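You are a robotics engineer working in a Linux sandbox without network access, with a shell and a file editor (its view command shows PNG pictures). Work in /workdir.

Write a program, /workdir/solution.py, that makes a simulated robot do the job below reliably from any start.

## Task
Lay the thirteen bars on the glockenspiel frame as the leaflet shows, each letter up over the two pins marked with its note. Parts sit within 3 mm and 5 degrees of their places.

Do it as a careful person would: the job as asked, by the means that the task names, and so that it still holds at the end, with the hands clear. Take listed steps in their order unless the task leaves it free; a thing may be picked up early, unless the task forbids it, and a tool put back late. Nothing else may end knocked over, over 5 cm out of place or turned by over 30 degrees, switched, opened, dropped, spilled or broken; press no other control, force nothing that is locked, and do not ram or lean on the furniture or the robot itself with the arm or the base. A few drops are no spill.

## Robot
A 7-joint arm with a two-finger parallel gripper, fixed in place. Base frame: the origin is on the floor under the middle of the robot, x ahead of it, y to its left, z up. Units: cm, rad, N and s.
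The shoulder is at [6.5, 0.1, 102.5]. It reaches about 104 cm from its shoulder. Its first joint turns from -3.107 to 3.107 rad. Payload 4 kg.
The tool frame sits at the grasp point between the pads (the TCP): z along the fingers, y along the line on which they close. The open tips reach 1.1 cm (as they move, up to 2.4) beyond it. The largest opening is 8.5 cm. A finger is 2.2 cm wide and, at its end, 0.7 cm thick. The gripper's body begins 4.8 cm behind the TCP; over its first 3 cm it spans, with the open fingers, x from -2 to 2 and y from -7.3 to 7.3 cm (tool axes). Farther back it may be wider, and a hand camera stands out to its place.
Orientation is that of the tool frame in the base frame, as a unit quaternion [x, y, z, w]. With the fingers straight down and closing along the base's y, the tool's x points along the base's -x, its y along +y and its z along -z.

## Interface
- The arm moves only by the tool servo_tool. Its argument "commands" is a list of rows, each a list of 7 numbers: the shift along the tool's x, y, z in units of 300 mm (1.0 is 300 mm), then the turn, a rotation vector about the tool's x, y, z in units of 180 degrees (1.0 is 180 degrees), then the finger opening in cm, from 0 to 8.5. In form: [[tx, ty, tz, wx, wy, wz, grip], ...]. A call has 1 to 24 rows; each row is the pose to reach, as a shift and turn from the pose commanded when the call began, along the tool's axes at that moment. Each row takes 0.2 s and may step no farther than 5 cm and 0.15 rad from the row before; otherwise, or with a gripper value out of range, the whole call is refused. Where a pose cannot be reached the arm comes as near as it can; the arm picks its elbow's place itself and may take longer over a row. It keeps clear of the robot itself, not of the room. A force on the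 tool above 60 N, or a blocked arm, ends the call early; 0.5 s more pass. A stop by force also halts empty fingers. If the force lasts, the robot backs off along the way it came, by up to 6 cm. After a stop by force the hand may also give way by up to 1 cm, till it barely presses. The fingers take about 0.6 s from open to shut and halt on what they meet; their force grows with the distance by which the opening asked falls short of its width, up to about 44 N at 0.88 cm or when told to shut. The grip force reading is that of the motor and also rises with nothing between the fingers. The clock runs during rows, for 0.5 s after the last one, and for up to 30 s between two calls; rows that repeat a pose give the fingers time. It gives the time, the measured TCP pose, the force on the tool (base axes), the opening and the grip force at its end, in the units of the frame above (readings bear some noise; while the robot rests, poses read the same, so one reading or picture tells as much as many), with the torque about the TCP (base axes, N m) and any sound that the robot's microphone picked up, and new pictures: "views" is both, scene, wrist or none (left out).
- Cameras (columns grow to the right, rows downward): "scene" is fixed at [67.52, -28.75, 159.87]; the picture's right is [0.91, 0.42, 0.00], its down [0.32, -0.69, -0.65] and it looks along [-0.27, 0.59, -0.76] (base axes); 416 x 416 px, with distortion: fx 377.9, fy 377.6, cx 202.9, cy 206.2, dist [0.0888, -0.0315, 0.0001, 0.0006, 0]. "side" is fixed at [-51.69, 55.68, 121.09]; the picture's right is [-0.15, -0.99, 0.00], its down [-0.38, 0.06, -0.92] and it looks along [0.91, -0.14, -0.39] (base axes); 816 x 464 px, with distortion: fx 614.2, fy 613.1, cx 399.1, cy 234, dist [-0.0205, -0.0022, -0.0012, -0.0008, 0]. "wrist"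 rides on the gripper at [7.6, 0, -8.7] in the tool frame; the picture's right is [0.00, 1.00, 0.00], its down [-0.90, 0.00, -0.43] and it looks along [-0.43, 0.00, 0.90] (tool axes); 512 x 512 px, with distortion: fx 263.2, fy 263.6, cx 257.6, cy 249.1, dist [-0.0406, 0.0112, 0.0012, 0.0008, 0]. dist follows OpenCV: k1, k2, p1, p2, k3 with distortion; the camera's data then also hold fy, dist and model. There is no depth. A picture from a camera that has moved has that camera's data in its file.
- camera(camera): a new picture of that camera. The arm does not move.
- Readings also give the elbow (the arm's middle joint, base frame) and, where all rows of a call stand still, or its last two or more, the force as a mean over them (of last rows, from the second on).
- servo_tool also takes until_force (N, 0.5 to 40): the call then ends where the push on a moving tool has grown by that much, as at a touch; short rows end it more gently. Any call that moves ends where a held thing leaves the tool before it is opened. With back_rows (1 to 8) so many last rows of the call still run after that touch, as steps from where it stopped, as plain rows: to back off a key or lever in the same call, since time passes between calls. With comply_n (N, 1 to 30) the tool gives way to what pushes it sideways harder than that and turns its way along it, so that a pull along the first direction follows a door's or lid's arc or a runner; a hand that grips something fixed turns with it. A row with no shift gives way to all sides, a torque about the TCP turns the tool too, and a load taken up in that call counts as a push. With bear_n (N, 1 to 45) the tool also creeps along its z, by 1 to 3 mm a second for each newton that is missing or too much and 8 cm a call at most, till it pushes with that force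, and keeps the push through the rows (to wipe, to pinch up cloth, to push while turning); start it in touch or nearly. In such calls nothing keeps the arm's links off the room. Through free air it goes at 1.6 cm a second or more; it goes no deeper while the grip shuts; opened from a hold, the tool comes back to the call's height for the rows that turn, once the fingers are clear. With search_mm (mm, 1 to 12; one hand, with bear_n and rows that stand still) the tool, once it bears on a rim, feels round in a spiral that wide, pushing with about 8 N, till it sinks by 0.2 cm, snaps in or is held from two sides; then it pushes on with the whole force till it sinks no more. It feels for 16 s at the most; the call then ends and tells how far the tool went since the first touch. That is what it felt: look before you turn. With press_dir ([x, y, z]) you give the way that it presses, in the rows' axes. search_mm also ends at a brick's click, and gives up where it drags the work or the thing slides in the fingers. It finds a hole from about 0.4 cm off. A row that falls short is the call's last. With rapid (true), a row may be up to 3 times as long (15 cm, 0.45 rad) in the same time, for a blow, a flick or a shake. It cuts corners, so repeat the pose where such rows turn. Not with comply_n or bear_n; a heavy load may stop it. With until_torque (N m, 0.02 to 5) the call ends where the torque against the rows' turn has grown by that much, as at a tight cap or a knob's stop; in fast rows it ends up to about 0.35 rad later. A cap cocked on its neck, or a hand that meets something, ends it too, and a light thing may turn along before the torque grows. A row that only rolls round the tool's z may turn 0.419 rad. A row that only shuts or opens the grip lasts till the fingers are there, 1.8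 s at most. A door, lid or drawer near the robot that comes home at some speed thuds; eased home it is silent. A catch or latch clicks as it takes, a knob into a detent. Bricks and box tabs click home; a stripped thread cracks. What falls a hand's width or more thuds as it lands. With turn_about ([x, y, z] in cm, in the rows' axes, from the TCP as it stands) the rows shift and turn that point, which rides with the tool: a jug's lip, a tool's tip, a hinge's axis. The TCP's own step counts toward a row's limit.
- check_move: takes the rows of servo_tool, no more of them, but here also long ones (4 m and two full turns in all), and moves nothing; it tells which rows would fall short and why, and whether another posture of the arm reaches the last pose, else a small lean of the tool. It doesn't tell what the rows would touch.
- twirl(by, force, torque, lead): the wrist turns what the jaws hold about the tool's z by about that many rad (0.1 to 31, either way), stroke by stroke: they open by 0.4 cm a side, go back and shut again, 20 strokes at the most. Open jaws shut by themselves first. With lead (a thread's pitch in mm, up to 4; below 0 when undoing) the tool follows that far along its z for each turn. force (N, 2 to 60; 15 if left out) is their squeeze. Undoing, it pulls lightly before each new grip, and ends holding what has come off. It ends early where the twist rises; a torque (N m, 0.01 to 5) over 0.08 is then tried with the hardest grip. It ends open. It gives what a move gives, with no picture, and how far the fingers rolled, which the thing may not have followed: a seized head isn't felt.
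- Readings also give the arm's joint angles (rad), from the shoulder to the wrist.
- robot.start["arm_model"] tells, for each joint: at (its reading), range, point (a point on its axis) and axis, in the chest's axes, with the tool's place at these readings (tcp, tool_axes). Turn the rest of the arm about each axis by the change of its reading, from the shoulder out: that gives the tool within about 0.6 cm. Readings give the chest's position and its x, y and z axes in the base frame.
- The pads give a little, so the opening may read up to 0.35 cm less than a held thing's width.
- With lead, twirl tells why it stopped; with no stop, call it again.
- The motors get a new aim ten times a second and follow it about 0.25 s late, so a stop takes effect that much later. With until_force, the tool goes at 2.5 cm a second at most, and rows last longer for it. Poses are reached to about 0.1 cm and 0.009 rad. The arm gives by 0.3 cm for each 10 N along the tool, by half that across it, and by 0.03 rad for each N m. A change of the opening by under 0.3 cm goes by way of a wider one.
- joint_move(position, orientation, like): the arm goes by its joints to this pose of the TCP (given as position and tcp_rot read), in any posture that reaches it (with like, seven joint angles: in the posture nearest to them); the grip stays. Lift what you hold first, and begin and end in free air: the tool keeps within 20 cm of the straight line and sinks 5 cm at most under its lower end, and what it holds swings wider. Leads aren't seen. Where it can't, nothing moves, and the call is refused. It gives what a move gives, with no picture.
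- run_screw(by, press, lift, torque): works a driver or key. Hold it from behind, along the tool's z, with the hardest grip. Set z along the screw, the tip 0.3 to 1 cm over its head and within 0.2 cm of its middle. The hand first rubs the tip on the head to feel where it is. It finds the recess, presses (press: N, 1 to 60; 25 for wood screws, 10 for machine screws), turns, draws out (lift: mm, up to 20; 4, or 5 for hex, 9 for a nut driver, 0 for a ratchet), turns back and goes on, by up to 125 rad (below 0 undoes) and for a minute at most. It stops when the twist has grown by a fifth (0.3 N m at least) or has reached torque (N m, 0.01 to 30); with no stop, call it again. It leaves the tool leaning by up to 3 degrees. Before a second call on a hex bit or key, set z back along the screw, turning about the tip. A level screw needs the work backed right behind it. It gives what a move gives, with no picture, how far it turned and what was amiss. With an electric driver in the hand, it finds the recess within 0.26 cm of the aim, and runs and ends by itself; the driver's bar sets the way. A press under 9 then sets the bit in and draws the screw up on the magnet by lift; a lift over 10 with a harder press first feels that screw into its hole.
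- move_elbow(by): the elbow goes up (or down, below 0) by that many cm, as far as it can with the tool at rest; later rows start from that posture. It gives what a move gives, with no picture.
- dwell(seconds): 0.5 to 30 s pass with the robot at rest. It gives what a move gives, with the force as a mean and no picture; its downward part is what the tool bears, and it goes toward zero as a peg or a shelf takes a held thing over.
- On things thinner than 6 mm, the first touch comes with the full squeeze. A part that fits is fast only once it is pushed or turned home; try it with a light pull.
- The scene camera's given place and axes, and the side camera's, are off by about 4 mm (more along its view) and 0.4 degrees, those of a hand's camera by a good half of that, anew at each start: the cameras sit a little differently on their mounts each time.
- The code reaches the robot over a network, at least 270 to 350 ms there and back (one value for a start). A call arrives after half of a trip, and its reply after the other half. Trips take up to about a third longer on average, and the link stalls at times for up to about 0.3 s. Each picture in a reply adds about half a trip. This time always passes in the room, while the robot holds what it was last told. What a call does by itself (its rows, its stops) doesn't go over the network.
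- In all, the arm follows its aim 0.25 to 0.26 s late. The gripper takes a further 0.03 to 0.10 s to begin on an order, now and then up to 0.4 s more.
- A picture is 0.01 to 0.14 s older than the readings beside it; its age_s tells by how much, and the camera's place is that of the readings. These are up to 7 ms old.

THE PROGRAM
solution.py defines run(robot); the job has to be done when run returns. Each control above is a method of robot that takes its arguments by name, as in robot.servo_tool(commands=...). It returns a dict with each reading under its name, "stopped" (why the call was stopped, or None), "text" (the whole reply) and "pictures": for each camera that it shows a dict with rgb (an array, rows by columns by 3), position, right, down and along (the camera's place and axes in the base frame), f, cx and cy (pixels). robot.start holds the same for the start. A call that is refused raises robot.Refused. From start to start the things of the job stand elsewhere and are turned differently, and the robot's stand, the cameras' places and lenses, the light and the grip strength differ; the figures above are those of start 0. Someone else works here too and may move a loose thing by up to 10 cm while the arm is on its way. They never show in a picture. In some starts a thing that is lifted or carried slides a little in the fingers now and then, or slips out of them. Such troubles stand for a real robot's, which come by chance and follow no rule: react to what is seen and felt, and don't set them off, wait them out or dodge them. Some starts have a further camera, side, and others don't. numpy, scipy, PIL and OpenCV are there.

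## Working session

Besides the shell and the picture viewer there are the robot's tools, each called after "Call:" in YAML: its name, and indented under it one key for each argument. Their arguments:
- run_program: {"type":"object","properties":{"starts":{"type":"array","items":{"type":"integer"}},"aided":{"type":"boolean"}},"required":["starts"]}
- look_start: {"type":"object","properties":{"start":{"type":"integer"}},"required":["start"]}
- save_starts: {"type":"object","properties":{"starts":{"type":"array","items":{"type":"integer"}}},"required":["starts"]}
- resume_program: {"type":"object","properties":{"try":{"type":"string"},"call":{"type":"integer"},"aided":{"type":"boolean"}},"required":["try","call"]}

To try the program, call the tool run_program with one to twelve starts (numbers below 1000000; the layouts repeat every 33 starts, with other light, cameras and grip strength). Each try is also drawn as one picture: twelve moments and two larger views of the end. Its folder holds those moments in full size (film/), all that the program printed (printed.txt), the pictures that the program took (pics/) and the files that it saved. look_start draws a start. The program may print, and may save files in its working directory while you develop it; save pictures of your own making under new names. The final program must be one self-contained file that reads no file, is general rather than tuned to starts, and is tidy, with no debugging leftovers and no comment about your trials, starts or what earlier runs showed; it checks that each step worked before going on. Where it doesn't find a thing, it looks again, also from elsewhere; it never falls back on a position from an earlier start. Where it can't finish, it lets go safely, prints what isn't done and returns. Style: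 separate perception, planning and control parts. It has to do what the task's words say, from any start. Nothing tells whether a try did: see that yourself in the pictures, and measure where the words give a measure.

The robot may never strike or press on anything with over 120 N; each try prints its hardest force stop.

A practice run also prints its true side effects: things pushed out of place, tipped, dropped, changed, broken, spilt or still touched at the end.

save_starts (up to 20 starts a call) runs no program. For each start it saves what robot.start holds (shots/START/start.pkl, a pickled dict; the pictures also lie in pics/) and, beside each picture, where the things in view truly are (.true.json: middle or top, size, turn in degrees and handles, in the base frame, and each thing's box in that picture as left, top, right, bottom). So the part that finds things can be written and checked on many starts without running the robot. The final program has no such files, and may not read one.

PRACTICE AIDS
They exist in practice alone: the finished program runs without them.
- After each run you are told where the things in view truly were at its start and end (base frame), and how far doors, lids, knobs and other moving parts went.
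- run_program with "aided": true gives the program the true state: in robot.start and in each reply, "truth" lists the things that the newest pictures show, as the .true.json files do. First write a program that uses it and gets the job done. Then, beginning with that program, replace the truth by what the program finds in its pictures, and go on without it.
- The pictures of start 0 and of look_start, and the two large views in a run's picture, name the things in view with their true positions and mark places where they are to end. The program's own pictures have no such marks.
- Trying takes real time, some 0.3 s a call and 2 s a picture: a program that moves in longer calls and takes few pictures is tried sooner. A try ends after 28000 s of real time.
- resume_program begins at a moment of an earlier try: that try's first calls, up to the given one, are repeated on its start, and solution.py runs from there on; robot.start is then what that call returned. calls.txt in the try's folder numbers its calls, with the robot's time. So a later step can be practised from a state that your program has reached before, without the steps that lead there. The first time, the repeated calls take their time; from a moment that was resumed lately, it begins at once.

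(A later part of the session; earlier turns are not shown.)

```bash
cd /workdir && sed -n 1,480p solution.py
```

```text
"""Lays the thirteen bars of a glockenspiel on their pins.

The file has four parts: what is known about the instrument and the hand,
perception, planning and control.  Lengths are in cm and angles in rad.
"""
from contextlib import contextmanager
from dataclasses import dataclass, replace
from functools import cached_property, lru_cache
from itertools import product
from typing import NamedTuple

import cv2
import numpy as np
from scipy.optimize import least_squares, linear_sum_assignment
from scipy.spatial.transform import Rotation

# =============================================================================
# The instrument and the hand
# =============================================================================

SCALE = ["C", "C#", "D", "D#", "E", "F", "F#", "G", "G#", "A", "A#", "B", "C'"]
LEAFLET_ORDER = [n for n in SCALE if "#" in n] + [n for n in SCALE if "#" not in n]
LENGTH = {note: 11.2 * 2 ** (-step / 24) for step, note in enumerate(SCALE)}
BAR_WIDTH, BAR_THICKNESS = 2.0, 0.5
HOLE_RADIUS, HOLE_SHARE = 0.3, 0.276      # holes lie this share of the length off the middle

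# Frame axes: x to the player's right, y away from the player, origin at the
# height of the felt on which the bars lie.
COLUMN = dict(zip(SCALE, [-3.5, -3, -2.5, -2, -1.5, -0.5, 0, 0.5, 1, 1.5, 2, 2.5, 3.5]))
COLUMN_PITCH = 2.9
RAILS = [(-0.024, -7.554, 0.124, 11.847), (-0.024, -2.368, 0.036, 11.759),    # x, y, turn,
         (-1.474, 2.284, -0.038, 8.859), (-1.468, 7.591, -0.129, 8.926)]      # half length
RAIL_HALF_WIDTH = 0.565
BOARD_HALF_SIZE = np.array([12.8, 11.4])
FELT_HEIGHT, PIN_HEIGHT = 2.6, 1.3        # felt over the desk, pins over the felt
RAIL_HEIGHT = 1.4                         # felt over the frame's board
REST_HEIGHT, MAT_HEIGHT = 1.7, 0.7        # a bar rest's rails and its mat, over the desk
USUAL_DESK_HEIGHT = 76.0                  # a first guess; the height is then measured

LETTER_STROKES = {                        # polylines in a box 8 wide and 8 high
    "A": [[(0, 0), (4, 8), (8, 0)], [(1.3, 2.4), (6.7, 2.4)]],
    "B": [[(0, 0), (0, 8), (5, 8), (7, 7.2), (7, 5.2), (5, 4.2), (0, 4.2)],
          [(5, 4.2), (7.8, 3.2), (7.8, 1), (5, 0), (0, 0)]],
    "C": [[(7.7, 6.3), (6, 7.8), (3, 8), (0.8, 6.7), (0, 4), (0.8, 1.3), (3, 0), (6, 0.2), (8, 1.9)]],
    "D": [[(0, 0), (0, 8), (4, 8), (7, 6.7), (8, 4), (7, 1.3), (4, 0), (0, 0)]],
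    "E": [[(7.7, 8), (0, 8), (0, 0), (8, 0)], [(0, 4.1), (7.2, 4.1)]],
    "F": [[(8, 8), (0, 8), (0, 0)], [(0, 3.8), (7.7, 3.8)]],
    "G": [[(7.7, 6.4), (6, 7.8), (3, 8), (0.8, 6.7), (0, 4), (0.8, 1.3), (3, 0), (6, 0.1),
           (8, 1.2), (8, 3.7), (4.6, 3.7)]],
    "#": [[(1.5, 0), (3.5, 8)], [(4.7, 0), (6.7, 8)], [(0, 2.4), (7.6, 2.4)], [(0.5, 5.6), (8, 5.6)]],
    "'": [[(4, 8), (4, 5.8)]],
}

TIP_LENGTH = 2.4                          # from the TCP to the ends of nearly shut fingers
FINGER_HALF_WIDTH, FINGER_THICKNESS = 1.1, 0.7
WRIST_TO_TIP = 33.35
WRIST_REACH = (27.0, 71.7)                # how near to the shoulder the wrist gets, and how far
UP = np.array([0.0, 0.0, 1.0])


def turn(axis, angle):
    """Rotation matrix for a turn about "x", "y" or "z"."""
    return Rotation.from_euler(axis, angle).as_matrix()


def unit(vector):
    return vector / (np.linalg.norm(vector) + 1e-9)


def wrap(angle):
    return (angle + np.pi) % (2 * np.pi) - np.pi


@dataclass(frozen=True, eq=False)
class Pose:
    """A place and a set of axes (the columns of `axes`)."""
    at: np.ndarray
    axes: np.ndarray

    def __matmul__(self, other):
        return Pose(self.outer(other.at), self.axes @ other.axes)

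    def outer(self, points):
        return np.asarray(points) @ self.axes.T + self.at

    def inner(self, points):
        return (np.asarray(points) - self.at) @ self.axes

    def inverse(self):
        return Pose(-self.at @ self.axes, self.axes.T)

    def shifted(self, by):
        return Pose(self.at + by, self.axes)

    def nudged(self, change):
        """Moved by a shift and a rotation vector, both in its own axes."""
        return self @ Pose(np.asarray(change[:3]), Rotation.from_rotvec(change[3:]).as_matrix())

    @property
    def heading(self):
        return np.arctan2(self.axes[1, 0], self.axes[0, 0])


@dataclass(frozen=True, eq=False)
class Bar:
    """A bar's x points to the top of its letter, its z out of the lettered face."""
    note: str
    pose: Pose
    outline_score: float = 0.0
    letter_score: float = 0.0


def slot(frame, note):
    """The pose of a bar that lies on its pins."""
    half = LENGTH[note] / 2
    y = 0.12 + half if "#" in note else -0.26 - half
    return frame @ Pose(np.array([COLUMN[note] * COLUMN_PITCH, y, BAR_THICKNESS / 2]), turn("z", np.pi / 2))


@lru_cache
def pin_places():
    """Where the pins stand, in the frame's x and y."""
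    origin = Pose(np.zeros(3), np.eye(3))
    return np.array([slot(origin, note).outer([end * HOLE_SHARE * LENGTH[note], 0, 0])[:2]
                     for note in SCALE for end in (-1, 1)])


# =============================================================================
# Perception: pictures
# =============================================================================

class View:
    """A picture, with the camera that took it."""

    def __init__(self, picture, finger_gap=None, mount_error=np.zeros(6)):
        self.rgb = np.asarray(picture["rgb"], np.float32)
        left, _, right = np.linalg.svd(np.array([picture[k] for k in ("right", "down", "along")]).T)
        self.stated = Pose(np.array(picture["position"], float), left @ right)
        self.camera = self.stated.nudged(mount_error)
        self.focal = np.array([picture["f"], picture.get("fy", picture["f"])])
        self.middle = np.array([picture["cx"], picture["cy"]])
        self.distortion = picture.get("dist", np.zeros(5))
        self.finger_gap = finger_gap
        self._tones = {}

    def project(self, points, camera=None):
        """Pixels of points; those behind or far beside the camera land outside the picture."""
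        local = (camera or self.camera).inner(points)
        depth = np.maximum(local[..., 2], 1e-3)
        x, y = local[..., 0] / depth, local[..., 1] / depth
        k1, k2, p1, p2, k3 = self.distortion
        r2 = np.minimum(x * x + y * y, 2.2)
        gain = 1 + r2 * (k1 + r2 * (k2 + r2 * k3))
        bent = np.stack([x * gain + 2 * p1 * x * y + p2 * (r2 + 2 * x * x),
                         y * gain + 2 * p2 * x * y + p1 * (r2 + 2 * y * y)], -1)
        return np.where(r2[..., None] < 2.2, bent * self.focal + self.middle, -1e3)

    @staticmethod
    def sample(image, pixels):
        """Values of an image at a two-dimensional array of pixels."""
        return cv2.remap(image, pixels.astype(np.float32), None, cv2.INTER_LINEAR)

    def edge_normals(self, points, tangents):
        """Pixels of points on edges, and unit vectors across these edges in the picture."""
        pixels = self.project(points)
        along = self.project(points + 0.01 * tangents) - pixels
        across = np.stack([along[..., 1], -along[..., 0]], -1)
        return pixels, across / (np.linalg.norm(across, axis=-1, keepdims=True) + 1e-9)

    def flatten(self, image, plane, half_size, per_cm):
        """The image as it lies on a plane (columns along x, rows along y), and where it is seen."""
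        x, y = (np.arange(-round(h * per_cm), round(h * per_cm) + 1) / per_cm for h in half_size)
        x, y = np.meshgrid(x, y)
        pixels = self.project(plane.outer(np.stack([x, y, 0 * x], -1)))
        return self.sample(image, pixels), self.sample(self.clear, pixels)

    @cached_property
    def clear(self):
        """1 where the picture shows the room, 0 at its border and on the hand."""
        mask = np.zeros(self.rgb.shape[:2], np.float32)
        mask[3:-3, 3:-3] = 1
        if self.finger_gap is not None:
            tip, base = 0.042 * self.finger_gap - 0.01, 0.047 * self.finger_gap
            half = np.array([(0, 0.67), (base, 0.67), (base, 0.44), (tip, 0.24), (tip, 0.07), (tip + 0.15, 0.09),
                             (tip + 0.26, 0.32), (tip + 0.46, 0.32), (tip + 1.3, 0.9), (1.3, 1.3), (0, 1.3)])
            for side in (-1, 1):
                cv2.fillPoly(mask, [np.int32(half * [side, 1] * self.focal + self.middle)], 0)
        return mask

    def shows(self, points, bars):
        """Which points are in the picture, and hidden neither by the hand nor by these bars."""
        shown = self.sample(self.clear, self.project(points)[None])[0] > 0.99
        for bar in bars:
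            half = np.array([LENGTH[bar.note], BAR_WIDTH, BAR_THICKNESS]) / 2 + 0.05
            eye = bar.pose.inner(self.camera.at)
            way = bar.pose.inner(points) - eye + 1e-9
            enter, leave = np.sort([(-half - eye) / way, (half - eye) / way], axis=0)
            shown &= enter.max(1) > np.minimum(leave.min(1), 1)
        return shown

    def tone(self, blur):
        """Smoothed logarithmic colour, in which an edge is as strong in shadow as in light."""
        if blur not in self._tones:
            self._tones[blur] = cv2.GaussianBlur(np.log(self.rgb + 20), (0, 0), blur)
        return self._tones[blur]

    @cached_property
    def crimson(self):
        """High on the frame's felt and low on its brass pins; near 0 on wood and on bars."""
        red, green, blue = cv2.split(self.rgb + 8)
        return np.log(red * blue / green ** 2)

    @cached_property
    def felt(self):
        """How much each pixel looks like the frame's felt, from 0 to 1."""
        return np.clip((self.crimson - 0.25) / 0.3, 0, 1)

    @cached_property
    def greenness(self):
        """How much each pixel looks like the mat of a bar rest, from 0 to 1."""
        red, green, blue = cv2.split(self.rgb + 4)
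        return np.clip((0.89 - red / green) / 0.13, 0, 1) * np.clip((1 - blue / green) / 0.08, 0, 1)

    @cached_property
    def greyness(self):
        """How colourless each pixel is, from 0 to 1.  Bars are, and what they lie on is not."""
        rgb = cv2.GaussianBlur(self.rgb, (0, 0), 1.0)
        saturation = np.ptp(rgb, axis=2) / (rgb.max(axis=2) + 6)
        return np.clip((0.42 - saturation) / 0.27, 0, 1)


# =============================================================================
# Perception: the frame
# =============================================================================

def level_pose(x, y, z, heading):
    return Pose(np.array([x, y, z], float), turn("z", heading))


def covers(pose, half_size, points):
    """Which points lie over or under a rectangle in the x and y of a pose."""
    return (np.abs(pose.inner(points)[..., :2]) < half_size).all(-1)


def rail_poses():
    return [(level_pose(x, y, 0, angle), half) for x, y, angle, half in RAILS]


@lru_cache
def rail_outline():
    """Points round the tops of the rails, and tangents there, in the frame's axes."""
    points, tangents = [], []
    for rail, half in rail_poses():
        for side in (-1, 1):
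            edge = [(t * half, side * RAIL_HALF_WIDTH, 0) for t in np.linspace(-0.96, 0.96, 36)]
            end = [(side * half, t * RAIL_HALF_WIDTH, 0) for t in np.linspace(-0.55, 0.55, 6)]
            points += list(rail.outer(edge + end))
            tangents += [side * rail.axes[:, 0]] * len(edge) + [-side * rail.axes[:, 1]] * len(end)
    return np.array(points), np.array(tangents)


def search_frame(view, middle, radius, laid=()):
    """The frame's rough pose near a point at felt height, and how well its rails match there.

    `laid` are the notes of the bars that lie on it.
    """
    per_cm, size = 3, 17
    felt = np.multiply(*view.flatten(view.felt, Pose(middle, np.eye(3)), (radius + size,) * 2, per_cm))
    x, y = np.meshgrid(*[np.arange(-size * per_cm, size * per_cm + 1) / per_cm] * 2)
    grid = np.stack([x, y, 0 * x], -1)
    best = (None, 0.0)
    for heading in np.radians(np.arange(0, 360, 3)):
        frame = level_pose(0, 0, 0, heading)
        board = covers(frame, BOARD_HALF_SIZE + 1, grid)
        bare = np.any([covers(frame @ rail, (half, RAIL_HALF_WIDTH + 0.1), grid) for rail, half in rail_poses()], 0)
        for note in laid:
            bare &= ~covers(slot(frame, note), (LENGTH[note] / 2, BAR_WIDTH / 2), grid)
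        template = np.float32(bare / bare.sum() - (board & ~bare) / (board & ~bare).sum())
        _, score, _, (col, row) = cv2.minMaxLoc(cv2.matchTemplate(felt, template, cv2.TM_CCORR))
        if score > best[1]:
            best = (frame.shifted(middle + [col / per_cm - radius, row / per_cm - radius, 0]), score)
    return best


def measure_rail_edges(view, frame, bars, reach):
    """Where the felt ends, looked for within `reach` pixels of where `frame` puts it.

    Returns the points that should show (in the frame's axes), the pixels at which they were
    found (NaN if they were not), and the directions in which these were measured.
    """
    points, tangents = rail_outline()
    shown = view.shows(frame.outer(points), bars)
    pixels, outward = view.edge_normals(frame.outer(points), tangents @ frame.axes.T)
    steps, span = np.arange(-reach - 2, reach + 2.01, 0.25), 14
    lines = pixels[:, None] + steps[:, None] * outward[:, None]
    crimson = view.sample(view.crimson, lines)
    drops = (crimson[:, :-span] - crimson[:, span:]) * (crimson[:, :-span] > 0.4)
    start = drops.argmax(1)
    rgb = np.take_along_axis(view.sample(view.rgb, lines), (start[:, None] + np.arange(span + 1))[..., None], 1) + 3
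    excess = rgb[..., 0] - rgb[..., 1] * rgb[:, -1:, 0] / rgb[:, -1:, 1]
    covered = np.clip(excess / np.maximum(excess[:, :1], 1), 0, 1).sum(1) - 0.5
    offset = np.where(drops.max(1) > 0.35, steps[start] + 0.25 * covered, np.nan)
    return points[shown], (pixels + offset[:, None] * outward)[shown], outward[shown]


def measure_pins(view, frame, bars, reach):
    """The same as `measure_rail_edges`, for points on the pins' axes."""
    points = np.array([(x, y, z) for x, y in pin_places() for z in (0.7, 0.85, 1.0, 1.15)])
    shown = view.shows(frame.outer(points), bars)
    pixels, across = view.edge_normals(frame.outer(points), UP)
    steps, span = np.arange(-reach - 4, reach + 4.01, 0.25), 32
    lines = pixels[:, None] + steps[:, None] * across[:, None]
    crimson = view.sample(cv2.GaussianBlur(view.crimson, (0, 0), 0.7), lines)
    windows = np.lib.stride_tricks.sliding_window_view(crimson, span + 1, axis=1)
    depth = np.clip(np.minimum(windows[..., :1], windows[..., -1:]) - windows, 0, None)
    start = depth[..., span // 4:-span // 4].sum(2).argmax(1)
    depth = depth[np.arange(len(points)), start]
    middle = (depth ** 2 @ np.arange(span + 1)) / ((depth ** 2).sum(1) + 1e-9)
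    offset = np.where(depth.max(1) > 0.12, steps[start] + 0.25 * middle, np.nan)
    return points[shown], (pixels + offset[:, None] * across)[shown], across[shown]


def fit_frame(views, frame, bars=(), reaches=(8, 4, 2), calibrate=False):
    """Fits the frame to its pins and to the edges of its rails, as far as `bars` leave them in sight.

    With `calibrate`, the frame's height and the hand camera's mounting error are fitted too, and
    the views are corrected.  Returns the frame, that error, and the share of the points in sight
    that agree with the fit.
    """
    spread = np.array([1, 1, 0.1, 2, 0.3, 0.3, 0.3, 0.01, 0.01, 0.01])[:10 if calibrate else 3]

    def unpack(x):
        lift = x[3] if calibrate else 0
        cameras = [view.stated.nudged(x[4:]) if calibrate else view.camera for view in views]
        return frame.nudged([x[0], x[1], lift, 0, 0, x[2]]), cameras

    def misses(x, marks):
        pose, cameras = unpack(x)
        return np.concatenate([((view.project(pose.outer(points), camera) - pixels) * across).sum(1)
                               for view, camera, in_view in zip(views, cameras, marks)
                               for points, pixels, across in in_view])

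    x = np.zeros(len(spread))
    for reach in reaches:
        marks = [[measure(view, unpack(x)[0], bars, reach) for measure in (measure_rail_edges, measure_pins)]
                 for view in views]
        x = least_squares(lambda x: np.r_[np.nan_to_num(misses(x, marks)), 0.3 * x / spread], x, x_scale=spread,
                          loss="cauchy", f_scale=max(0.4, reach / 4)).x
        for view, camera in zip(views, unpack(x)[1]):
            view.camera = camera
    agree = np.abs(misses(x, marks)) < 1
    return unpack(x)[0], x[4:], agree.sum() / max(len(agree), 40)

# =============================================================================
# Perception: the bars
# =============================================================================

LEGIBLE = 0.6                             # least score for a letter
CLEAR_HOLES = 0.15                        # least score for the holes of a bar that shows no letter
FAINT_OUTLINE, CLEAR_OUTLINE, SURE_OUTLINE = 0.3, 0.42, 0.55
WHITE = 235                               # brighter pixels have lost their detail
SURVEY_RADIUS = 15
LEVEL_SPREAD = (0.3, 0.2, 0, 0, 0, 0.03)  # of a bar that may have slid but not risen or tipped
LETTER_PER_CM, LETTER_HALF_SIZE = 20, (0.85, 0.75)
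FACE_POINTS = np.array([(x, y, 0) for x in np.linspace(-0.44, 0.44, 9) for y in (-0.6, 0.6)])   # x: share of length


class Outline(NamedTuple):
    """Something with the shape of a bar, and how well the pictures show that shape."""
    pose: Pose
    length: float
    score: float


def outline_of(bar):
    return Outline(bar.pose, LENGTH[bar.note], bar.outline_score)


@lru_cache
def bar_edges():
    """Points on a bar's edges (x as a share of its length), their tangents and weights,
    and the normals of the two faces that meet there."""
    x, y, z = np.eye(3)
    half_width, half_thickness = BAR_WIDTH / 2, BAR_THICKNESS / 2
    rows = []
    for face in (-1, 1):
        for side in (-1, 1):
            rows += [(t, side * half_width * y + face * half_thickness * z, x, 1.0, face * z, side * y)
                     for t in np.linspace(-0.46, 0.46, 14)]
            rows += [(side / 2, t * y + face * half_thickness * z, y, 1.5, face * z, side * x)
                     for t in np.linspace(-0.7, 0.7, 5)]
            rows += [(side / 2, face * half_width * y, z, 1.5, face * y, side * x)]
            rows += [(side * HOLE_SHARE, turn("z", angle) @ [HOLE_RADIUS, 0, face * half_thickness],
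                      turn("z", angle) @ y, 1.0, face * z, face * z) for angle in np.arange(8) * np.pi / 4]
    return [np.array(column) for column in zip(*rows)]


def outline_scores(views, places, axes, lengths, blur):
    """For each of many like poses of a bar, how well the pictures show edges round a grey face, from 0 to 1."""
    share, offset, tangent, weight, first_face, second_face = bar_edges()
    along = lengths[:, None, None] * axes[:, None, :, 0]
    points = places[:, None] + share[:, None] * along + offset @ axes.transpose(0, 2, 1)
    face = places[:, None] + FACE_POINTS[:, :1] * along + FACE_POINTS[:, 1:2] * axes[:, None, :, 1]
    edges, edges_seen, grey, face_seen = 0.0, 0.0, 1.0, 1.0
    for view in views:
        sight = (view.camera.at - points[0]) @ axes[0]
        facing = np.maximum((sight * first_face).sum(1), (sight * second_face).sum(1)) / np.linalg.norm(sight, axis=1)
        front = facing > 0
        step = 1.2 * blur * view.edge_normals(points[0, front], tangent[front] @ axes[0].T)[1]
        pixels = view.project(points[:, front])
        shown = (weight * np.minimum(2 * facing, 1))[front] * view.sample(view.clear, pixels)
        change = view.sample(view.tone(blur), pixels + step) - view.sample(view.tone(blur), pixels - step)
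        contrast = np.sqrt(np.einsum("...i,...i", change, change))
        edges += (shown * contrast / (contrast + 0.3)).sum(1)
        edges_seen += shown.sum(1)
        pixels = view.project(face)
        shown = view.sample(view.clear, pixels)
        grey += (shown * view.sample(view.greyness, pixels)).sum(1)
        face_seen += shown.sum(1)
    return edges / np.maximum(edges_seen, 30) * (0.25 + 0.75 * grey / face_seen)


def fit_bar(views, pose, length, spread, length_spread=0.0, rounds=12, tries=120):
    """Fits a bar to its edges by a shrinking random search.

    `spread` tells how far its pose may be off: three shifts and three turns in the bar's own axes.
    """
    spread = np.r_[spread, length_spread]
    free = np.flatnonzero(spread)
    random = np.random.default_rng(0)
    mean, scatter = np.zeros(len(free)), np.eye(len(free))
    for round_ in range(rounds):
        draws = mean + random.standard_normal((tries, len(free))) @ np.linalg.cholesky(scatter).T
        draws[0] = mean
        change = np.zeros((tries, 7))
        change[:, free] = draws * spread[free]
        scores = outline_scores(views, pose.outer(change[:, :3]),
                                pose.axes @ Rotation.from_rotvec(change[:, 3:6]).as_matrix(),
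                                length + change[:, 6], blur=2.0 if round_ < rounds // 3 else 1.0)
        best = np.argsort(0.002 * (draws ** 2).sum(1) - scores)[:tries // 8]
        scatter = 0.3 * scatter + 0.7 * (draws[best] - mean).T @ (draws[best] - mean) / len(best)
        mean = draws[best].mean(0)
    return Outline(pose.nudged(change[0, :6]), length + change[0, 6], scores[0])


@lru_cache
def letter_templates(note):
    """A note's print as it lies on its bar: dark on the naturals, light on the black sharps.

    Light print also comes with a broad pen, as an overexposed picture shows it.
    """
    if "#" in note:
        boxes, half_height, ink, pens = [(-0.68, -0.02), (0.14, 0.72)], 0.39, 1, (0.15, 0.25)
    else:
        half = {"A": 0.45, "C": 0.43, "G": 0.44, "D": 0.39}.get(note, 0.36)
        boxes = [(-0.55, 0.3), (0.5, 0.62)] if len(note) == 2 else [(-half, half)]
        half_height, ink, pens = 0.48, -1, (0.15,)
    fine = 5 * LETTER_PER_CM
    size = np.round(np.multiply(LETTER_HALF_SIZE, LETTER_PER_CM)).astype(int) * 2 + 1
    strokes = [np.array(stroke) / 8 * [right - left, 2 * half_height] + [left, -half_height]
               for sign, (left, right) in zip(note, boxes) for stroke in LETTER_STROKES[sign]]
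    templates = []
    for pen in pens:
        canvas = np.zeros(5 * size[::-1], np.float32)
        lines = [np.int32(stroke * fine + 2.5 * size) for stroke in strokes]
        cv2.polylines(canvas, lines, False, ink, round(pen * fine))
        small = cv2.GaussianBlur(cv2.resize(canvas, size, interpolation=cv2.INTER_AREA), (0, 0), 1.0)
        templates.append(stroke_contrast(small)[2:-2, 2:-2])
    return templates


def stroke_contrast(patch):
    return patch - cv2.GaussianBlur(patch, (0, 0), 0.25 * LETTER_PER_CM, borderType=cv2.BORDER_REFLECT)


def letter_scores(views, pose):
    """How well the face along the pose's z shows each note's letter, upright, from -1 to 1."""
    face = pose @ Pose(UP * BAR_THICKNESS / 2, turn("z", -np.pi / 2))
    scores = np.zeros(len(SCALE))
    for view in views:
```

```bash
cd /workdir && sed -n 481,950p solution.py
```

```text
        patch, seen = view.flatten(view.tone(0.5), face, LETTER_HALF_SIZE, LETTER_PER_CM)
        sight = face.inner(view.camera.at)
        if seen.mean() > 0.7 and sight[2] > 0.3 * np.linalg.norm(sight):
            patch = stroke_contrast(patch.mean(2))
            scores = np.maximum(scores, [max(cv2.matchTemplate(patch, template, cv2.TM_CCOEFF_NORMED).max()
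                                             for template in letter_templates(note)) for note in SCALE])
    return scores


def washed_out(views, pose):
    """Whether glare turns the middle of a bar white in all pictures."""
    middle = pose.outer(FACE_POINTS * [1.2, 0.7, 0])[None]
    return all(view.sample(view.rgb, view.project(middle)).mean() > WHITE for view in views)


def bar_candidates(view, plane, width):
    """Level poses on a plane where a picture shows two edges so far apart with grey between, the best first."""
    per_cm, size, half = 6, 5, width / 2
    reach = (SURVEY_RADIUS + size,) * 2
    tone, seen = view.flatten(view.tone(1.0), plane, reach, per_cm)
    grey = view.flatten(view.greyness, plane, reach, per_cm)[0] * seen
    slope_x, slope_y = (cv2.Sobel(tone, cv2.CV_32F, *order) / 4 for order in ((1, 0), (0, 1)))
    seen = cv2.erode(seen, np.ones((3, 3)))
    x, y = np.meshgrid(*[np.arange(-size * per_cm, size * per_cm + 1) / per_cm] * 2)
    headings, responses = np.radians(np.arange(0, 180, 5)), []
    for heading in headings:
        cos, sin = np.float32([np.cos(heading), np.sin(heading)])
        contrast = np.linalg.norm(slope_y * cos - slope_x * sin, axis=-1)
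        contrast = seen * contrast / (contrast + 0.3)

        def band(image, offset, half_width):
            inside = (np.abs(x * cos + y * sin) < 4) & (np.abs(y * cos - x * sin - offset) < half_width)
            return cv2.matchTemplate(image, np.float32(inside / inside.sum()), cv2.TM_CCORR)

        edges = np.minimum(band(contrast, -half, 0.17), band(contrast, half, 0.17)) - band(contrast, 0, 0.5 * half)
        beside = np.maximum(band(grey, -half - 0.6, 0.3), band(grey, half + 0.6, 0.3))
        responses.append(edges + 0.5 * band(grey, 0, 0.6 * half) - 0.2 * beside)
    response, best_heading = np.max(responses, axis=0), headings[np.argmax(responses, axis=0)]
    x, y = np.meshgrid(*[(np.arange(len(response)) - (len(response) - 1) / 2) / per_cm] * 2)
    grid, found = np.stack([x, y, 0 * x], -1), []
    while response.max() > 0.25 and len(found) < 20:
        peak = np.unravel_index(response.argmax(), response.shape)
        found.append(level_pose(*grid[peak], best_heading[peak]))
        alike = np.abs(np.sin(best_heading - best_heading[peak])) < 0.3
        response[alike & (np.abs(found[-1].inner(grid)[..., :2]) < (4.5, 1.0)).all(-1)] = 0
    return [plane @ pose for pose in found]


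def support_heights(frame, point):
    """The heights at which a bar can lie level at a point: on the frame, or on the desk or a bar rest."""
    if covers(frame, BOARD_HALF_SIZE, point):
        return frame.at[2] + np.array([-RAIL_HEIGHT, 0, BAR_THICKNESS])
    return frame.at[2] - FELT_HEIGHT + np.array([0, MAT_HEIGHT, REST_HEIGHT])


def find_ends(views, pose):
    """Slides a bar along its axis, at every note's length.  Returns the pose and length that fit best."""
    shifts, lengths = (grid.ravel() for grid in np.meshgrid(np.arange(-3.6, 3.7, 0.2), list(LENGTH.values())))
    places = pose.outer(np.outer(shifts, (1, 0, 0)))
    best = outline_scores(views, places, np.tile(pose.axes, (len(places), 1, 1)), lengths, blur=2.0).argmax()
    return Pose(places[best], pose.axes), lengths[best]


def along_sight(seed, eye, top):
    """The bar that an eye sees where it sees the seed, with its top face at a given height."""
    sight = eye - seed.at
    return seed.shifted(sight / sight[2] * (top - seed.at[2]) - UP * BAR_THICKNESS / 2)


def fit_level_bar(views, seed, eye, frame):
    """The outline of a bar that lies level on some support, where an eye sees the seed."""
    outlines = []
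    for height in support_heights(frame, seed.at):
        start = along_sight(seed, eye, height + BAR_THICKNESS)
        pose = fit_bar(views, start, 9.0, (0, 0.25, 0, 0, 0, 0.04), rounds=3, tries=48).pose
        outlines.append(fit_bar(views, *find_ends(views, pose), LEVEL_SPREAD, 0.2, rounds=9, tries=64))
    return max(outlines, key=lambda outline: outline.score)


def fit_tilted_bar(views, level):
    """The outline of a bar that may lie anyhow near a level outline, or that one unless it is clearly wrong."""
    starts = [along_sight(level.pose, views[0].camera.at, level.pose.at[2] + rise) for rise in (0.25, 1.2)]
    outlines = [fit_bar(views, start, 9.6, (1.2, 0.3, 0.6, 0.4, 0.15, 0.05), 1.0, rounds=9) for start in starts]
    pose = max(outlines, key=lambda outline: outline.score).pose
    tilted = fit_bar(views, *find_ends(views, pose), (0.3, 0.15, 0.25, 0.2, 0.06, 0.02), 0.3, rounds=15)
    differs = tilted.pose.axes[2, 2] < 0.99 or np.linalg.norm(tilted.pose.at - level.pose.at) > 0.35
    if not differs or tilted.score < level.score + 0.03:
        return level
    roll = np.arctan2(*tilted.pose.axes[2, 1:])
    return tilted if abs(roll) > 0.15 else tilted._replace(pose=tilted.pose.nudged([0, 0, 0, -roll, 0, 0]))


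def fit_edgewise_bar(views, seed, eye, frame):
    """The outline of a bar that stands roughly on its edge, where an eye sees the seed."""
    starts = [along_sight(seed, eye, height + BAR_WIDTH / 2).nudged([0, 0, 0.3, np.pi / 2, 0, 0])
              for height in support_heights(frame, seed.at)]
    outlines = [fit_bar(views, start, 9.6, (1.2, 0.4, 0.3, 0.3, 0.05, 0.15), 1.0, rounds=9) for start in starts]
    pose = max(outlines, key=lambda outline: outline.score).pose
    return fit_bar(views, *find_ends(views, pose), (0.3, 0.25, 0.15, 0.2, 0.02, 0.06), 0.3, rounds=15)


def explains(view, outline, seed, within=6):
    """Whether a candidate in a picture lies along an outline, within so many pixels of its axis."""
    axis = view.project(outline.pose.outer(np.outer(np.linspace(-8, 8, 50), (1, 0, 0))))
    return (abs(seed.axes[:, 0] @ outline.pose.axes[:, 0]) > 0.98
            and np.linalg.norm(axis - view.project(seed.at), axis=1).min() < within)


def clash(first, second):
    """Whether the bars in two outlines would run through each other."""
    core = first.pose.outer(FACE_POINTS * [first.length, 1, 1])
    return (np.abs(second.pose.inner(core)) < (second.length / 2, BAR_WIDTH / 2, 0.3)).all(1).sum() >= 2


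def best_outlines(outlines, known):
    """The outlines, best first, that run through no better one and through none that is known."""
    kept = []
    for outline in sorted(outlines, key=lambda outline: -outline.score):
        if not any(clash(outline, other) for other in known + kept):
            kept.append(outline)
    return kept


def find_outlines(views, plane, frame, known, thorough):
    """The outlines of bars near a plane's origin, other than those that are known.

    Only a thorough search, which starts from the last picture as well as the first, finds tilted bars.
    """
    outlines = []
    for view in (views[0], views[-1]) if thorough else views[:1]:
        for seed in bar_candidates(view, plane, BAR_WIDTH):
            sure = known + [outline for outline in outlines if outline.score > SURE_OUTLINE]
            if not any(explains(view, outline, seed) for outline in sure):
                outlines.append(fit_level_bar(views, seed, view.camera.at, frame))
    outlines = best_outlines(outlines, known)
    if thorough:
        outlines[:6] = [fit_tilted_bar(views, outline) for outline in outlines[:6]]
    return [outline for outline in best_outlines(outlines, known) if outline.score > FAINT_OUTLINE]


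def find_edgewise_outlines(views, plane, frame, known):
    """The same, nearer to the plane's origin, for bars that stand on their edges and so look narrow."""
    outlines = []
    for view in views:
        seeds = [seed for seed in bar_candidates(view, plane, BAR_THICKNESS + 0.2) if covers(plane, (12, 9), seed.at)
                 and not any(explains(view, outline, seed, within=18) for outline in known + outlines)]
        fits = [fit_edgewise_bar(views, seed, view.camera.at, frame) for seed in seeds[:2]]
        outlines += [outline for outline in fits if outline.score > CLEAR_OUTLINE]
    return best_outlines(outlines, known)


def hole_score(views, outline):
    """How much the fainter of a bar's two holes stands out from the face round it, in the best picture."""
    angles = np.arange(12) * np.pi / 6
    ring = np.stack([np.cos(angles), np.sin(angles), 0 * angles], -1)
    scores = []
    for end, view in product((-1, 1), views):
        face = np.sign(outline.pose.inner(view.camera.at)[2]) * BAR_THICKNESS / 2
        rings = np.array([0.15 * ring, 0.55 * ring]) + [end * HOLE_SHARE * outline.length, 0, face]
        hole, round_it = view.sample(view.tone(0.5), view.project(outline.pose.outer(rings)))
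        scores.append(np.linalg.norm(hole.mean(0) - round_it.mean(0)) - np.linalg.norm(round_it.std(0)))
    return np.reshape(scores, (2, -1)).max(1).min()


def is_blank(views, outline, frame):
    """Whether an outline in which no letter shows is that of a bar all the same."""
    least_score = CLEAR_OUTLINE if covers(frame, BOARD_HALF_SIZE + 1, outline.pose.at) else FAINT_OUTLINE
    return (outline.score > least_score and hole_score(views, outline) > CLEAR_HOLES
            and not washed_out(views, outline.pose))


def name_bars(views, outlines, frame, maybe_face_down):
    """Gives outlines their notes, each at most once, by their lengths and letters.

    A bar that shows no letter is taken to lie face down, if its length fits a note in `maybe_face_down`.
    """
    turns = [np.eye(3), turn("z", np.pi), turn("x", np.pi), turn("y", np.pi)]
    options, costs = [], np.zeros((len(outlines), len(SCALE)))
    for row, outline in enumerate(outlines):
        poses = sorted((Pose(outline.pose.at, outline.pose.axes @ t) for t in turns), key=lambda p: p.axes[2, 2])
        letters = np.array([letter_scores(views, pose) for pose in poses])
        legible = letters.max() > LEGIBLE
        options.append([Bar(note, poses[column.argmax() if legible else 0], outline.score, column.max())
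                        for note, column in zip(SCALE, letters.T)])
        if legible:
            doubt = 5 * (letters.max() - letters.max(0))
        else:
            doubt = np.where(np.isin(SCALE, maybe_face_down) & is_blank(views, outline, frame), 0.6, 9)
        misfit = (outline.length - np.array([LENGTH[note] for note in SCALE])) / 0.7
        costs[row] = np.minimum(misfit ** 2 + doubt - 2.5 * outline.score, 0)
    return [options[row][col] for row, col in zip(*linear_sum_assignment(costs)) if costs[row, col] < 0]


def find_bars(views, plane, frame, expected, doubted, thorough):
    """The bars that lie near a plane's origin, from pictures taken at several places.

    `expected` are bars as they probably lie; those with `doubted` notes may lie anyhow.
    """
    known = []
    for bar in filter(None, (follow_bar(views, bar.note, bar.pose, LEVEL_SPREAD, retry=False) for bar in expected)):
        unsure = bar.note in doubted and bar.outline_score < SURE_OUTLINE
        known.append(fit_tilted_bar(views, outline_of(bar)) if unsure else outline_of(bar))
    bars = name_bars(views, known + find_outlines(views, plane, frame, known, thorough), frame, doubted)
    if set(doubted) <= {bar.note for bar in bars}:
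        return bars
    known = [outline_of(bar) for bar in bars]
    return name_bars(views, known + find_edgewise_outlines(views, plane, frame, known), frame, doubted)


def follow_bar(views, note, pose, spread, retry=True):
    """The bar with this note near a pose at which it is expected, letter up, or None."""
    for widen in (1, 3) if retry else (1,):
        found, _, score = fit_bar(views, pose, LENGTH[note], np.multiply(spread, widen), rounds=18)
        letters = letter_scores(views, found)
        own = letters[SCALE.index(note)]
        if score > FAINT_OUTLINE and own > max(LEGIBLE, letters.max() - 0.06):
            return Bar(note, found, score, own)
        if score > CLEAR_OUTLINE and letters.max() < LEGIBLE and washed_out(views, found):
            return Bar(note, found, score, own)
    return None


def find_rests(views, plane, radius):
    """The middles of the green bar rests that the pictures show on a plane."""
    votes = sum(np.multiply(*view.flatten(view.greenness, plane, (radius, radius), 1)) for view in views)
    cover = cv2.blur(np.minimum(votes, 1), (17, 17))
    middles = []
    while cover.max() > 0.12 and len(middles) < 4:
        row, col = np.unravel_index(cover.argmax(), cover.shape)
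        rows, cols = np.indices(cover.shape)
        near = np.hypot(rows - row, cols - col) < 20
        weights = np.minimum(votes, 1) * near
        middles.append(plane.outer([np.average(cols, weights=weights) - radius,
                                    np.average(rows, weights=weights) - radius, 0]))
        cover[np.hypot(rows - row, cols - col) < 26] = 0
    return middles


def find_bare_desk(views, plane, half_size, frame, bar, others):
    """The middle of a patch, near the plane's origin, where two pictures agree on desk that is bare but for a bar."""
    per_cm, reach = 3, np.array([22, 12])
    patches, seen = zip(*(view.flatten(view.tone(1.0).mean(2), plane, reach, per_cm) for view in views))
    first, second = (patch - cv2.GaussianBlur(patch, (0, 0), per_cm) for patch in patches)
    both, one, two = (cv2.blur(p, (3 * per_cm,) * 2) for p in (first * second, first ** 2, second ** 2))
    glare = np.maximum(*patches) > np.log(WHITE + 20)
    agreement = np.maximum(np.clip(both / np.sqrt(one * two + 1e-7) / 0.6, 0, 1), 0.7 * glare) * seen[0] * seen[1]
    offsets = np.dstack([*(np.indices(first.shape)[::-1] / per_cm - reach[:, None, None]), 0 * first])
    points = plane.outer(offsets)
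    agreement[covers(bar.pose, (LENGTH[bar.note] / 2 + 2, 3), points)] = 0.9
    agreement[covers(frame, BOARD_HALF_SIZE + 0.5, points)] = -1
    for other in others:
        agreement[covers(other.pose, (LENGTH[other.note] / 2 + 1, 2), points)] = -1
    bare = cv2.blur(agreement, tuple(2 * per_cm * np.array(half_size) + 1), borderType=cv2.BORDER_CONSTANT)
    best = np.unravel_index((bare - 0.01 * np.linalg.norm(offsets, axis=-1)).argmax(), bare.shape)
    return points[best], bare[best]

# =============================================================================
# Planning.  Hand poses are those of the point between the finger ends.
# =============================================================================

CAMERA_IN_HAND = np.array([7.6, 0.0, -8.7 - TIP_LENGTH])
CLEAR_SIGHT = np.array([-0.14, 0.0, 1.0])     # a line of sight well clear of the fingers
DEEP_GRIP = 0.75                              # finger ends this far under a bar hold it firmly
LEAST_BITE = 0.25                             # the fingers must get this far down a bar's sides
GRASP_PLACES = (0, -1.2, 1.2, -2.8, 2.8)      # along a bar, from its middle
GRASP_ROOMS = (1.2, 0.6, 0.25)                # by which the fingers may be wider than the bar
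LEANS = np.radians(np.arange(0, 42, 3))
FLIP_LEANS = np.radians([55, -48])            # of the hand, before and after it turns a bar over
ON_EDGE = 0.65                                # a bar whose face points less upward or downward than this


@dataclass(frozen=True, eq=False)
class Grasp:
    hand: Pose
    opening: float
    width: float | None                       # between the shut fingers; unknown if they meet the bar askew
    spare: float                              # the grip still holds if the hand stops this much higher
    direct: bool                              # the bar can go from this grip straight to its pins


def hand_axes(heading, lean=0.0, roll=0.0):
    """Fingers down and the camera towards `heading`; a lean points the fingers that way too."""
    return turn("z", heading) @ turn("x", np.pi) @ turn("y", lean) @ turn("x", roll)


def corner_drop(hand, gap=0.0):
    """How far the lowest corner of the fingers lies under the hand's point."""
    return FINGER_HALF_WIDTH * abs(hand.axes[2, 0]) + (gap / 2 + FINGER_THICKNESS) * abs(hand.axes[2, 1])


def at_height(pose, height):
    return Pose(np.r_[pose.at[:2], height], pose.axes)


def staging_place(frame):
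    """The desk in front of the frame."""
    return frame @ level_pose(0, -BOARD_HALF_SIZE[1] - 5, -FELT_HEIGHT, 0)


def way_out(bar, frame):
    """The way to slide a bar that the fingers cannot get round: away from the frame, or else towards the free desk."""
    if covers(frame, BOARD_HALF_SIZE + 2.5, bar.pose.at):
        return 2 * unit((bar.pose.at - frame.at) * [1, 1, 0])
    return 3 * unit((staging_place(frame).at - bar.pose.at) * [1, 1, 0])


def is_seated(bar, frame):
    miss = slot(frame, bar.note).inverse() @ bar.pose
    return bool((np.abs(miss.at) < (0.5, 0.5, 0.4)).all() and abs(miss.heading) < 0.09 and miss.axes[2, 2] > 0.994)


def may_be_stacked(bar, frame):
    """Whether a bar lies at the height at which it would lie on top of another."""
    gaps = bar.pose.at[2] - BAR_THICKNESS / 2 - support_heights(frame, bar.pose.at)
    return abs(bar.pose.axes[2, 2]) > 0.98 and bool((np.abs(gaps - BAR_THICKNESS - 0.05) < 0.25).any())


def obstruction(place, frame):
    """How much a bar at a place is in the way: its height over the desk if it is on the frame, or else 0."""
    on_frame = place is not None and covers(frame, BOARD_HALF_SIZE + 1, place)
    return place[2] - frame.at[2] + FELT_HEIGHT if on_frame else 0.0


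class Planner:
    def __init__(self, shoulder):
        self.shoulder = shoulder

    def bearing(self, point):
        return np.arctan2(*(point - self.shoulder)[1::-1])

    def reaches(self, hand, spare=0.0):
        """Whether the arm gets there with its wrist this much farther out than it must be, and turns that way."""
        wrist = hand.at - WRIST_TO_TIP * hand.axes[:, 2]
        heading = np.arctan2(hand.axes[0, 1], -hand.axes[1, 1])
        return (WRIST_REACH[0] + spare < np.linalg.norm(wrist - self.shoulder) < WRIST_REACH[1]
                and abs(wrap(heading - self.bearing(hand.at))) < 2.0)

    def viewpoint(self, target, heading, height, lean=0.1, roll=0.0):
        """The hand `height` over a target, so that its camera sees it clear of the fingers, or None."""
        for more in sorted(np.r_[LEANS, -LEANS], key=abs):
            axes = hand_axes(heading, lean + more, roll)
            camera, sight = axes @ CAMERA_IN_HAND, axes @ CLEAR_SIGHT
            hand = Pose(target - camera + sight * (height + camera[2]) / sight[2], axes)
            if self.reaches(hand, spare=7):
                return hand
        return None

    def grasp(self, bar, frame, others, failed):
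        """The best way to take a bar, unlike the grasps that have `failed`, or None."""
        square = bar.pose.axes[:, 2 if abs(bar.pose.axes[2, 2]) < ON_EDGE else 1]
        closings = [square] + ([unit(np.cross(UP, bar.pose.axes[:, 0]))] if abs(square[2]) > 0.2 else [])
        below = 0.0 if may_be_stacked(bar, frame) else DEEP_GRIP
        options = []
        for closing, side, lean, along in product(closings, (1, -1), np.r_[LEANS, -LEANS[3::3]], GRASP_PLACES):
            y, z = side * closing, unit(closing * closing[2] - UP)
            width, height = np.abs([y, z] @ bar.pose.axes[:, 1:]) @ [BAR_WIDTH, BAR_THICKNESS]
            middle = Pose(bar.pose.outer([along, 0, 0]), np.stack([np.cross(y, z), y, z], 1) @ turn("y", lean))
            if not self.reaches(middle.shifted(4 * UP)):
                continue
            corner = FINGER_HALF_WIDTH * abs(np.sin(lean))
            for room in GRASP_ROOMS[1:] if failed else GRASP_ROOMS:
                depth = min(height / 2 + below - corner, finger_clearance(middle, width + room, frame, others))
                hand, bite = middle.shifted(depth * z), depth + (height + corner) / 2
                if bite < LEAST_BITE:
                    continue
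                final = slot(frame, bar.note) @ bar.pose.inverse() @ hand
                firm = closing is square
                direct = (firm and bar.pose.axes[2, 2] > ON_EDGE and final.axes[2, 2] < -0.75
                          and self.reaches(final.shifted(3 * UP)))
                cost = 0.15 * abs(along) + 0.8 * abs(lean) - min(bite, 1.0) - 0.4 * room - 0.5 * firm - 1.5 * direct
                cost += 0.6 * sum(np.linalg.norm((hand.at - old.hand.at)[:2]) < 0.7 for old in failed)
                options.append((cost, Grasp(hand, width + room, width if firm else None, bite - LEAST_BITE, direct)))
        return min(options, key=lambda option: option[0])[1] if options else None

    def over(self, bar):
        """The hand on the middle of a bar, as upright as it can be, with its camera towards the far end."""
        heading = min(bar.pose.heading, bar.pose.heading + np.pi,
                      key=lambda heading: abs(wrap(heading - self.bearing(bar.pose.at))))
        hands = [Pose(bar.pose.at, hand_axes(heading, lean)) for lean in LEANS]
        return next((hand for hand in hands if self.reaches(hand.shifted(5 * UP))), hands[0])

    def set_down(self, bar, held, place):
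        """The hand that lays a held bar on the desk along the x of `place`, or None.

        A bar that stands on its edge is left leaning away from the frame, so that it falls flat.
        """
        if abs(bar.pose.axes[2, 2]) < ON_EDGE:
            poses = [place.shifted(UP) @ Pose(np.zeros(3), turn("x", 0.6) @ turn("z", swing) @ turn("x", roll))
                     for swing in (0, np.pi) for roll in (-np.pi / 2, np.pi / 2)]
        else:
            poses = [place.shifted(UP * BAR_THICKNESS / 2) @ Pose(np.zeros(3), turn("z", swing) @ turn("x", roll))
                     for swing in (0, np.pi) for roll in (0, np.pi)]
        hands = [pose @ held.inverse() for pose in sorted(poses, key=lambda pose: -pose.axes[2, 2])]
        return next((hand for hand in hands if hand.axes[2, 2] < -0.6 and self.reaches(hand)), None)

    def flip_heading(self, bar):
        """The way along a bar in which the hand can turn it over, or None."""
        ways = [np.arctan2(*(sign * bar.pose.axes[1::-1, 0])) for sign in (1, -1)]
        ways.sort(key=lambda way: -wrap(way - self.bearing(bar.pose.at)))
        return next((way for way in ways if all(self.reaches(Pose(bar.pose.at + 4 * UP, hand_axes(way, lean)))
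                                                for lean in FLIP_LEANS)), None)


def on_corner(point, heading, lean):
    """The hand with the finger corners that are farthest from its camera at a point."""
    axes = hand_axes(heading, lean)
    return Pose(point + FINGER_HALF_WIDTH * axes[:, 0], axes)


def flip_arc(start, heading, half_length, desk):
    """Hand poses that tip over a bar which stands on its end, held by the finger corners at `start`."""
    first, last = np.radians([103, 165])
    poses = []
    for share in np.linspace(0.25, 1, 4):
        angle = first + share * (last - first)
        away = 1.3 * half_length * (np.cos(first) - np.cos(angle))
        sink = (start[2] - desk) * (np.sin(angle) / np.sin(first) - 1)
        lean = FLIP_LEANS[1] * (1 - 0.7 * share)
        poses.append(on_corner(start + turn("z", heading) @ [away, 0, sink], heading, lean))
    return poses


def finger_clearance(hand, opening, frame, others):
    """How far open fingers can go down from a pose before they meet the desk, the frame or other bars."""
    ends = hand.outer([(x, side * (opening / 2 + y), 0) for x in np.linspace(-1.1, 1.1, 7)
                       for side in (-1, 1) for y in (0.05, 0.4, 0.72)])
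    local = frame.inner(ends)
    ground = np.full(len(ends), 0.03 - FELT_HEIGHT)
    ground[(np.abs(local[:, :2]) < BOARD_HALF_SIZE + 0.1).all(1)] = 0.1 - RAIL_HEIGHT
    for rail, half in rail_poses():
        ground[(np.abs(rail.inner(local)[:, :2]) < (half, RAIL_HALF_WIDTH)).all(1)] = 0.0
    ground[(np.linalg.norm(local[:, None, :2] - pin_places(), axis=-1) < 0.35).any(1)] = PIN_HEIGHT + 0.1
    for other in others:
        inside = other.pose.inner(ends + np.outer(other.pose.at[2] - ends[:, 2], UP))
        covered = (np.abs(inside[:, :2]) < (LENGTH[other.note] / 2, BAR_WIDTH / 2)).all(1)
        top = other.pose.outer(inside * [1, 1, 0])[:, 2] + BAR_THICKNESS / 2 - frame.at[2]
        ground = np.where(covered, np.maximum(ground, top), ground)
    return (local[:, 2] - ground).min()


# =============================================================================
# Control
# =============================================================================

WIDE_OPEN = 8.5
FARTHEST_LOOK = 5                             # in the frame's y; the leaflet stands behind the frame
STEPS_PER_BAR = 10                            # in one round over all bars
TIME_LIMIT = 3000                             # s; no further search is begun after this

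# How to look at a place: the aim to the right of it, and the hand's lean and roll.  Slanted views get round glare.
STEEP_VIEWS = [(0, 0.1, 0), (-2, 0.3, 0.25), (2, 0.1, -0.25)]
SLANTED_VIEWS = [(0, 0.1, 0), (0, 0.1, 0.5), (0, 0.65, 0), (0, 0.1, -0.5), (0, -0.3, 0)]


class Setback(Exception):
    """A step did not work out."""


class OutOfTime(Exception):
    """The job has taken too long to go on with it."""


@contextmanager
def reporting(step):
    """Tells of a setback within a step, and carries on after the step."""
    try:
        yield
    except Setback as setback:
        print(f"{step}: {setback}")
```

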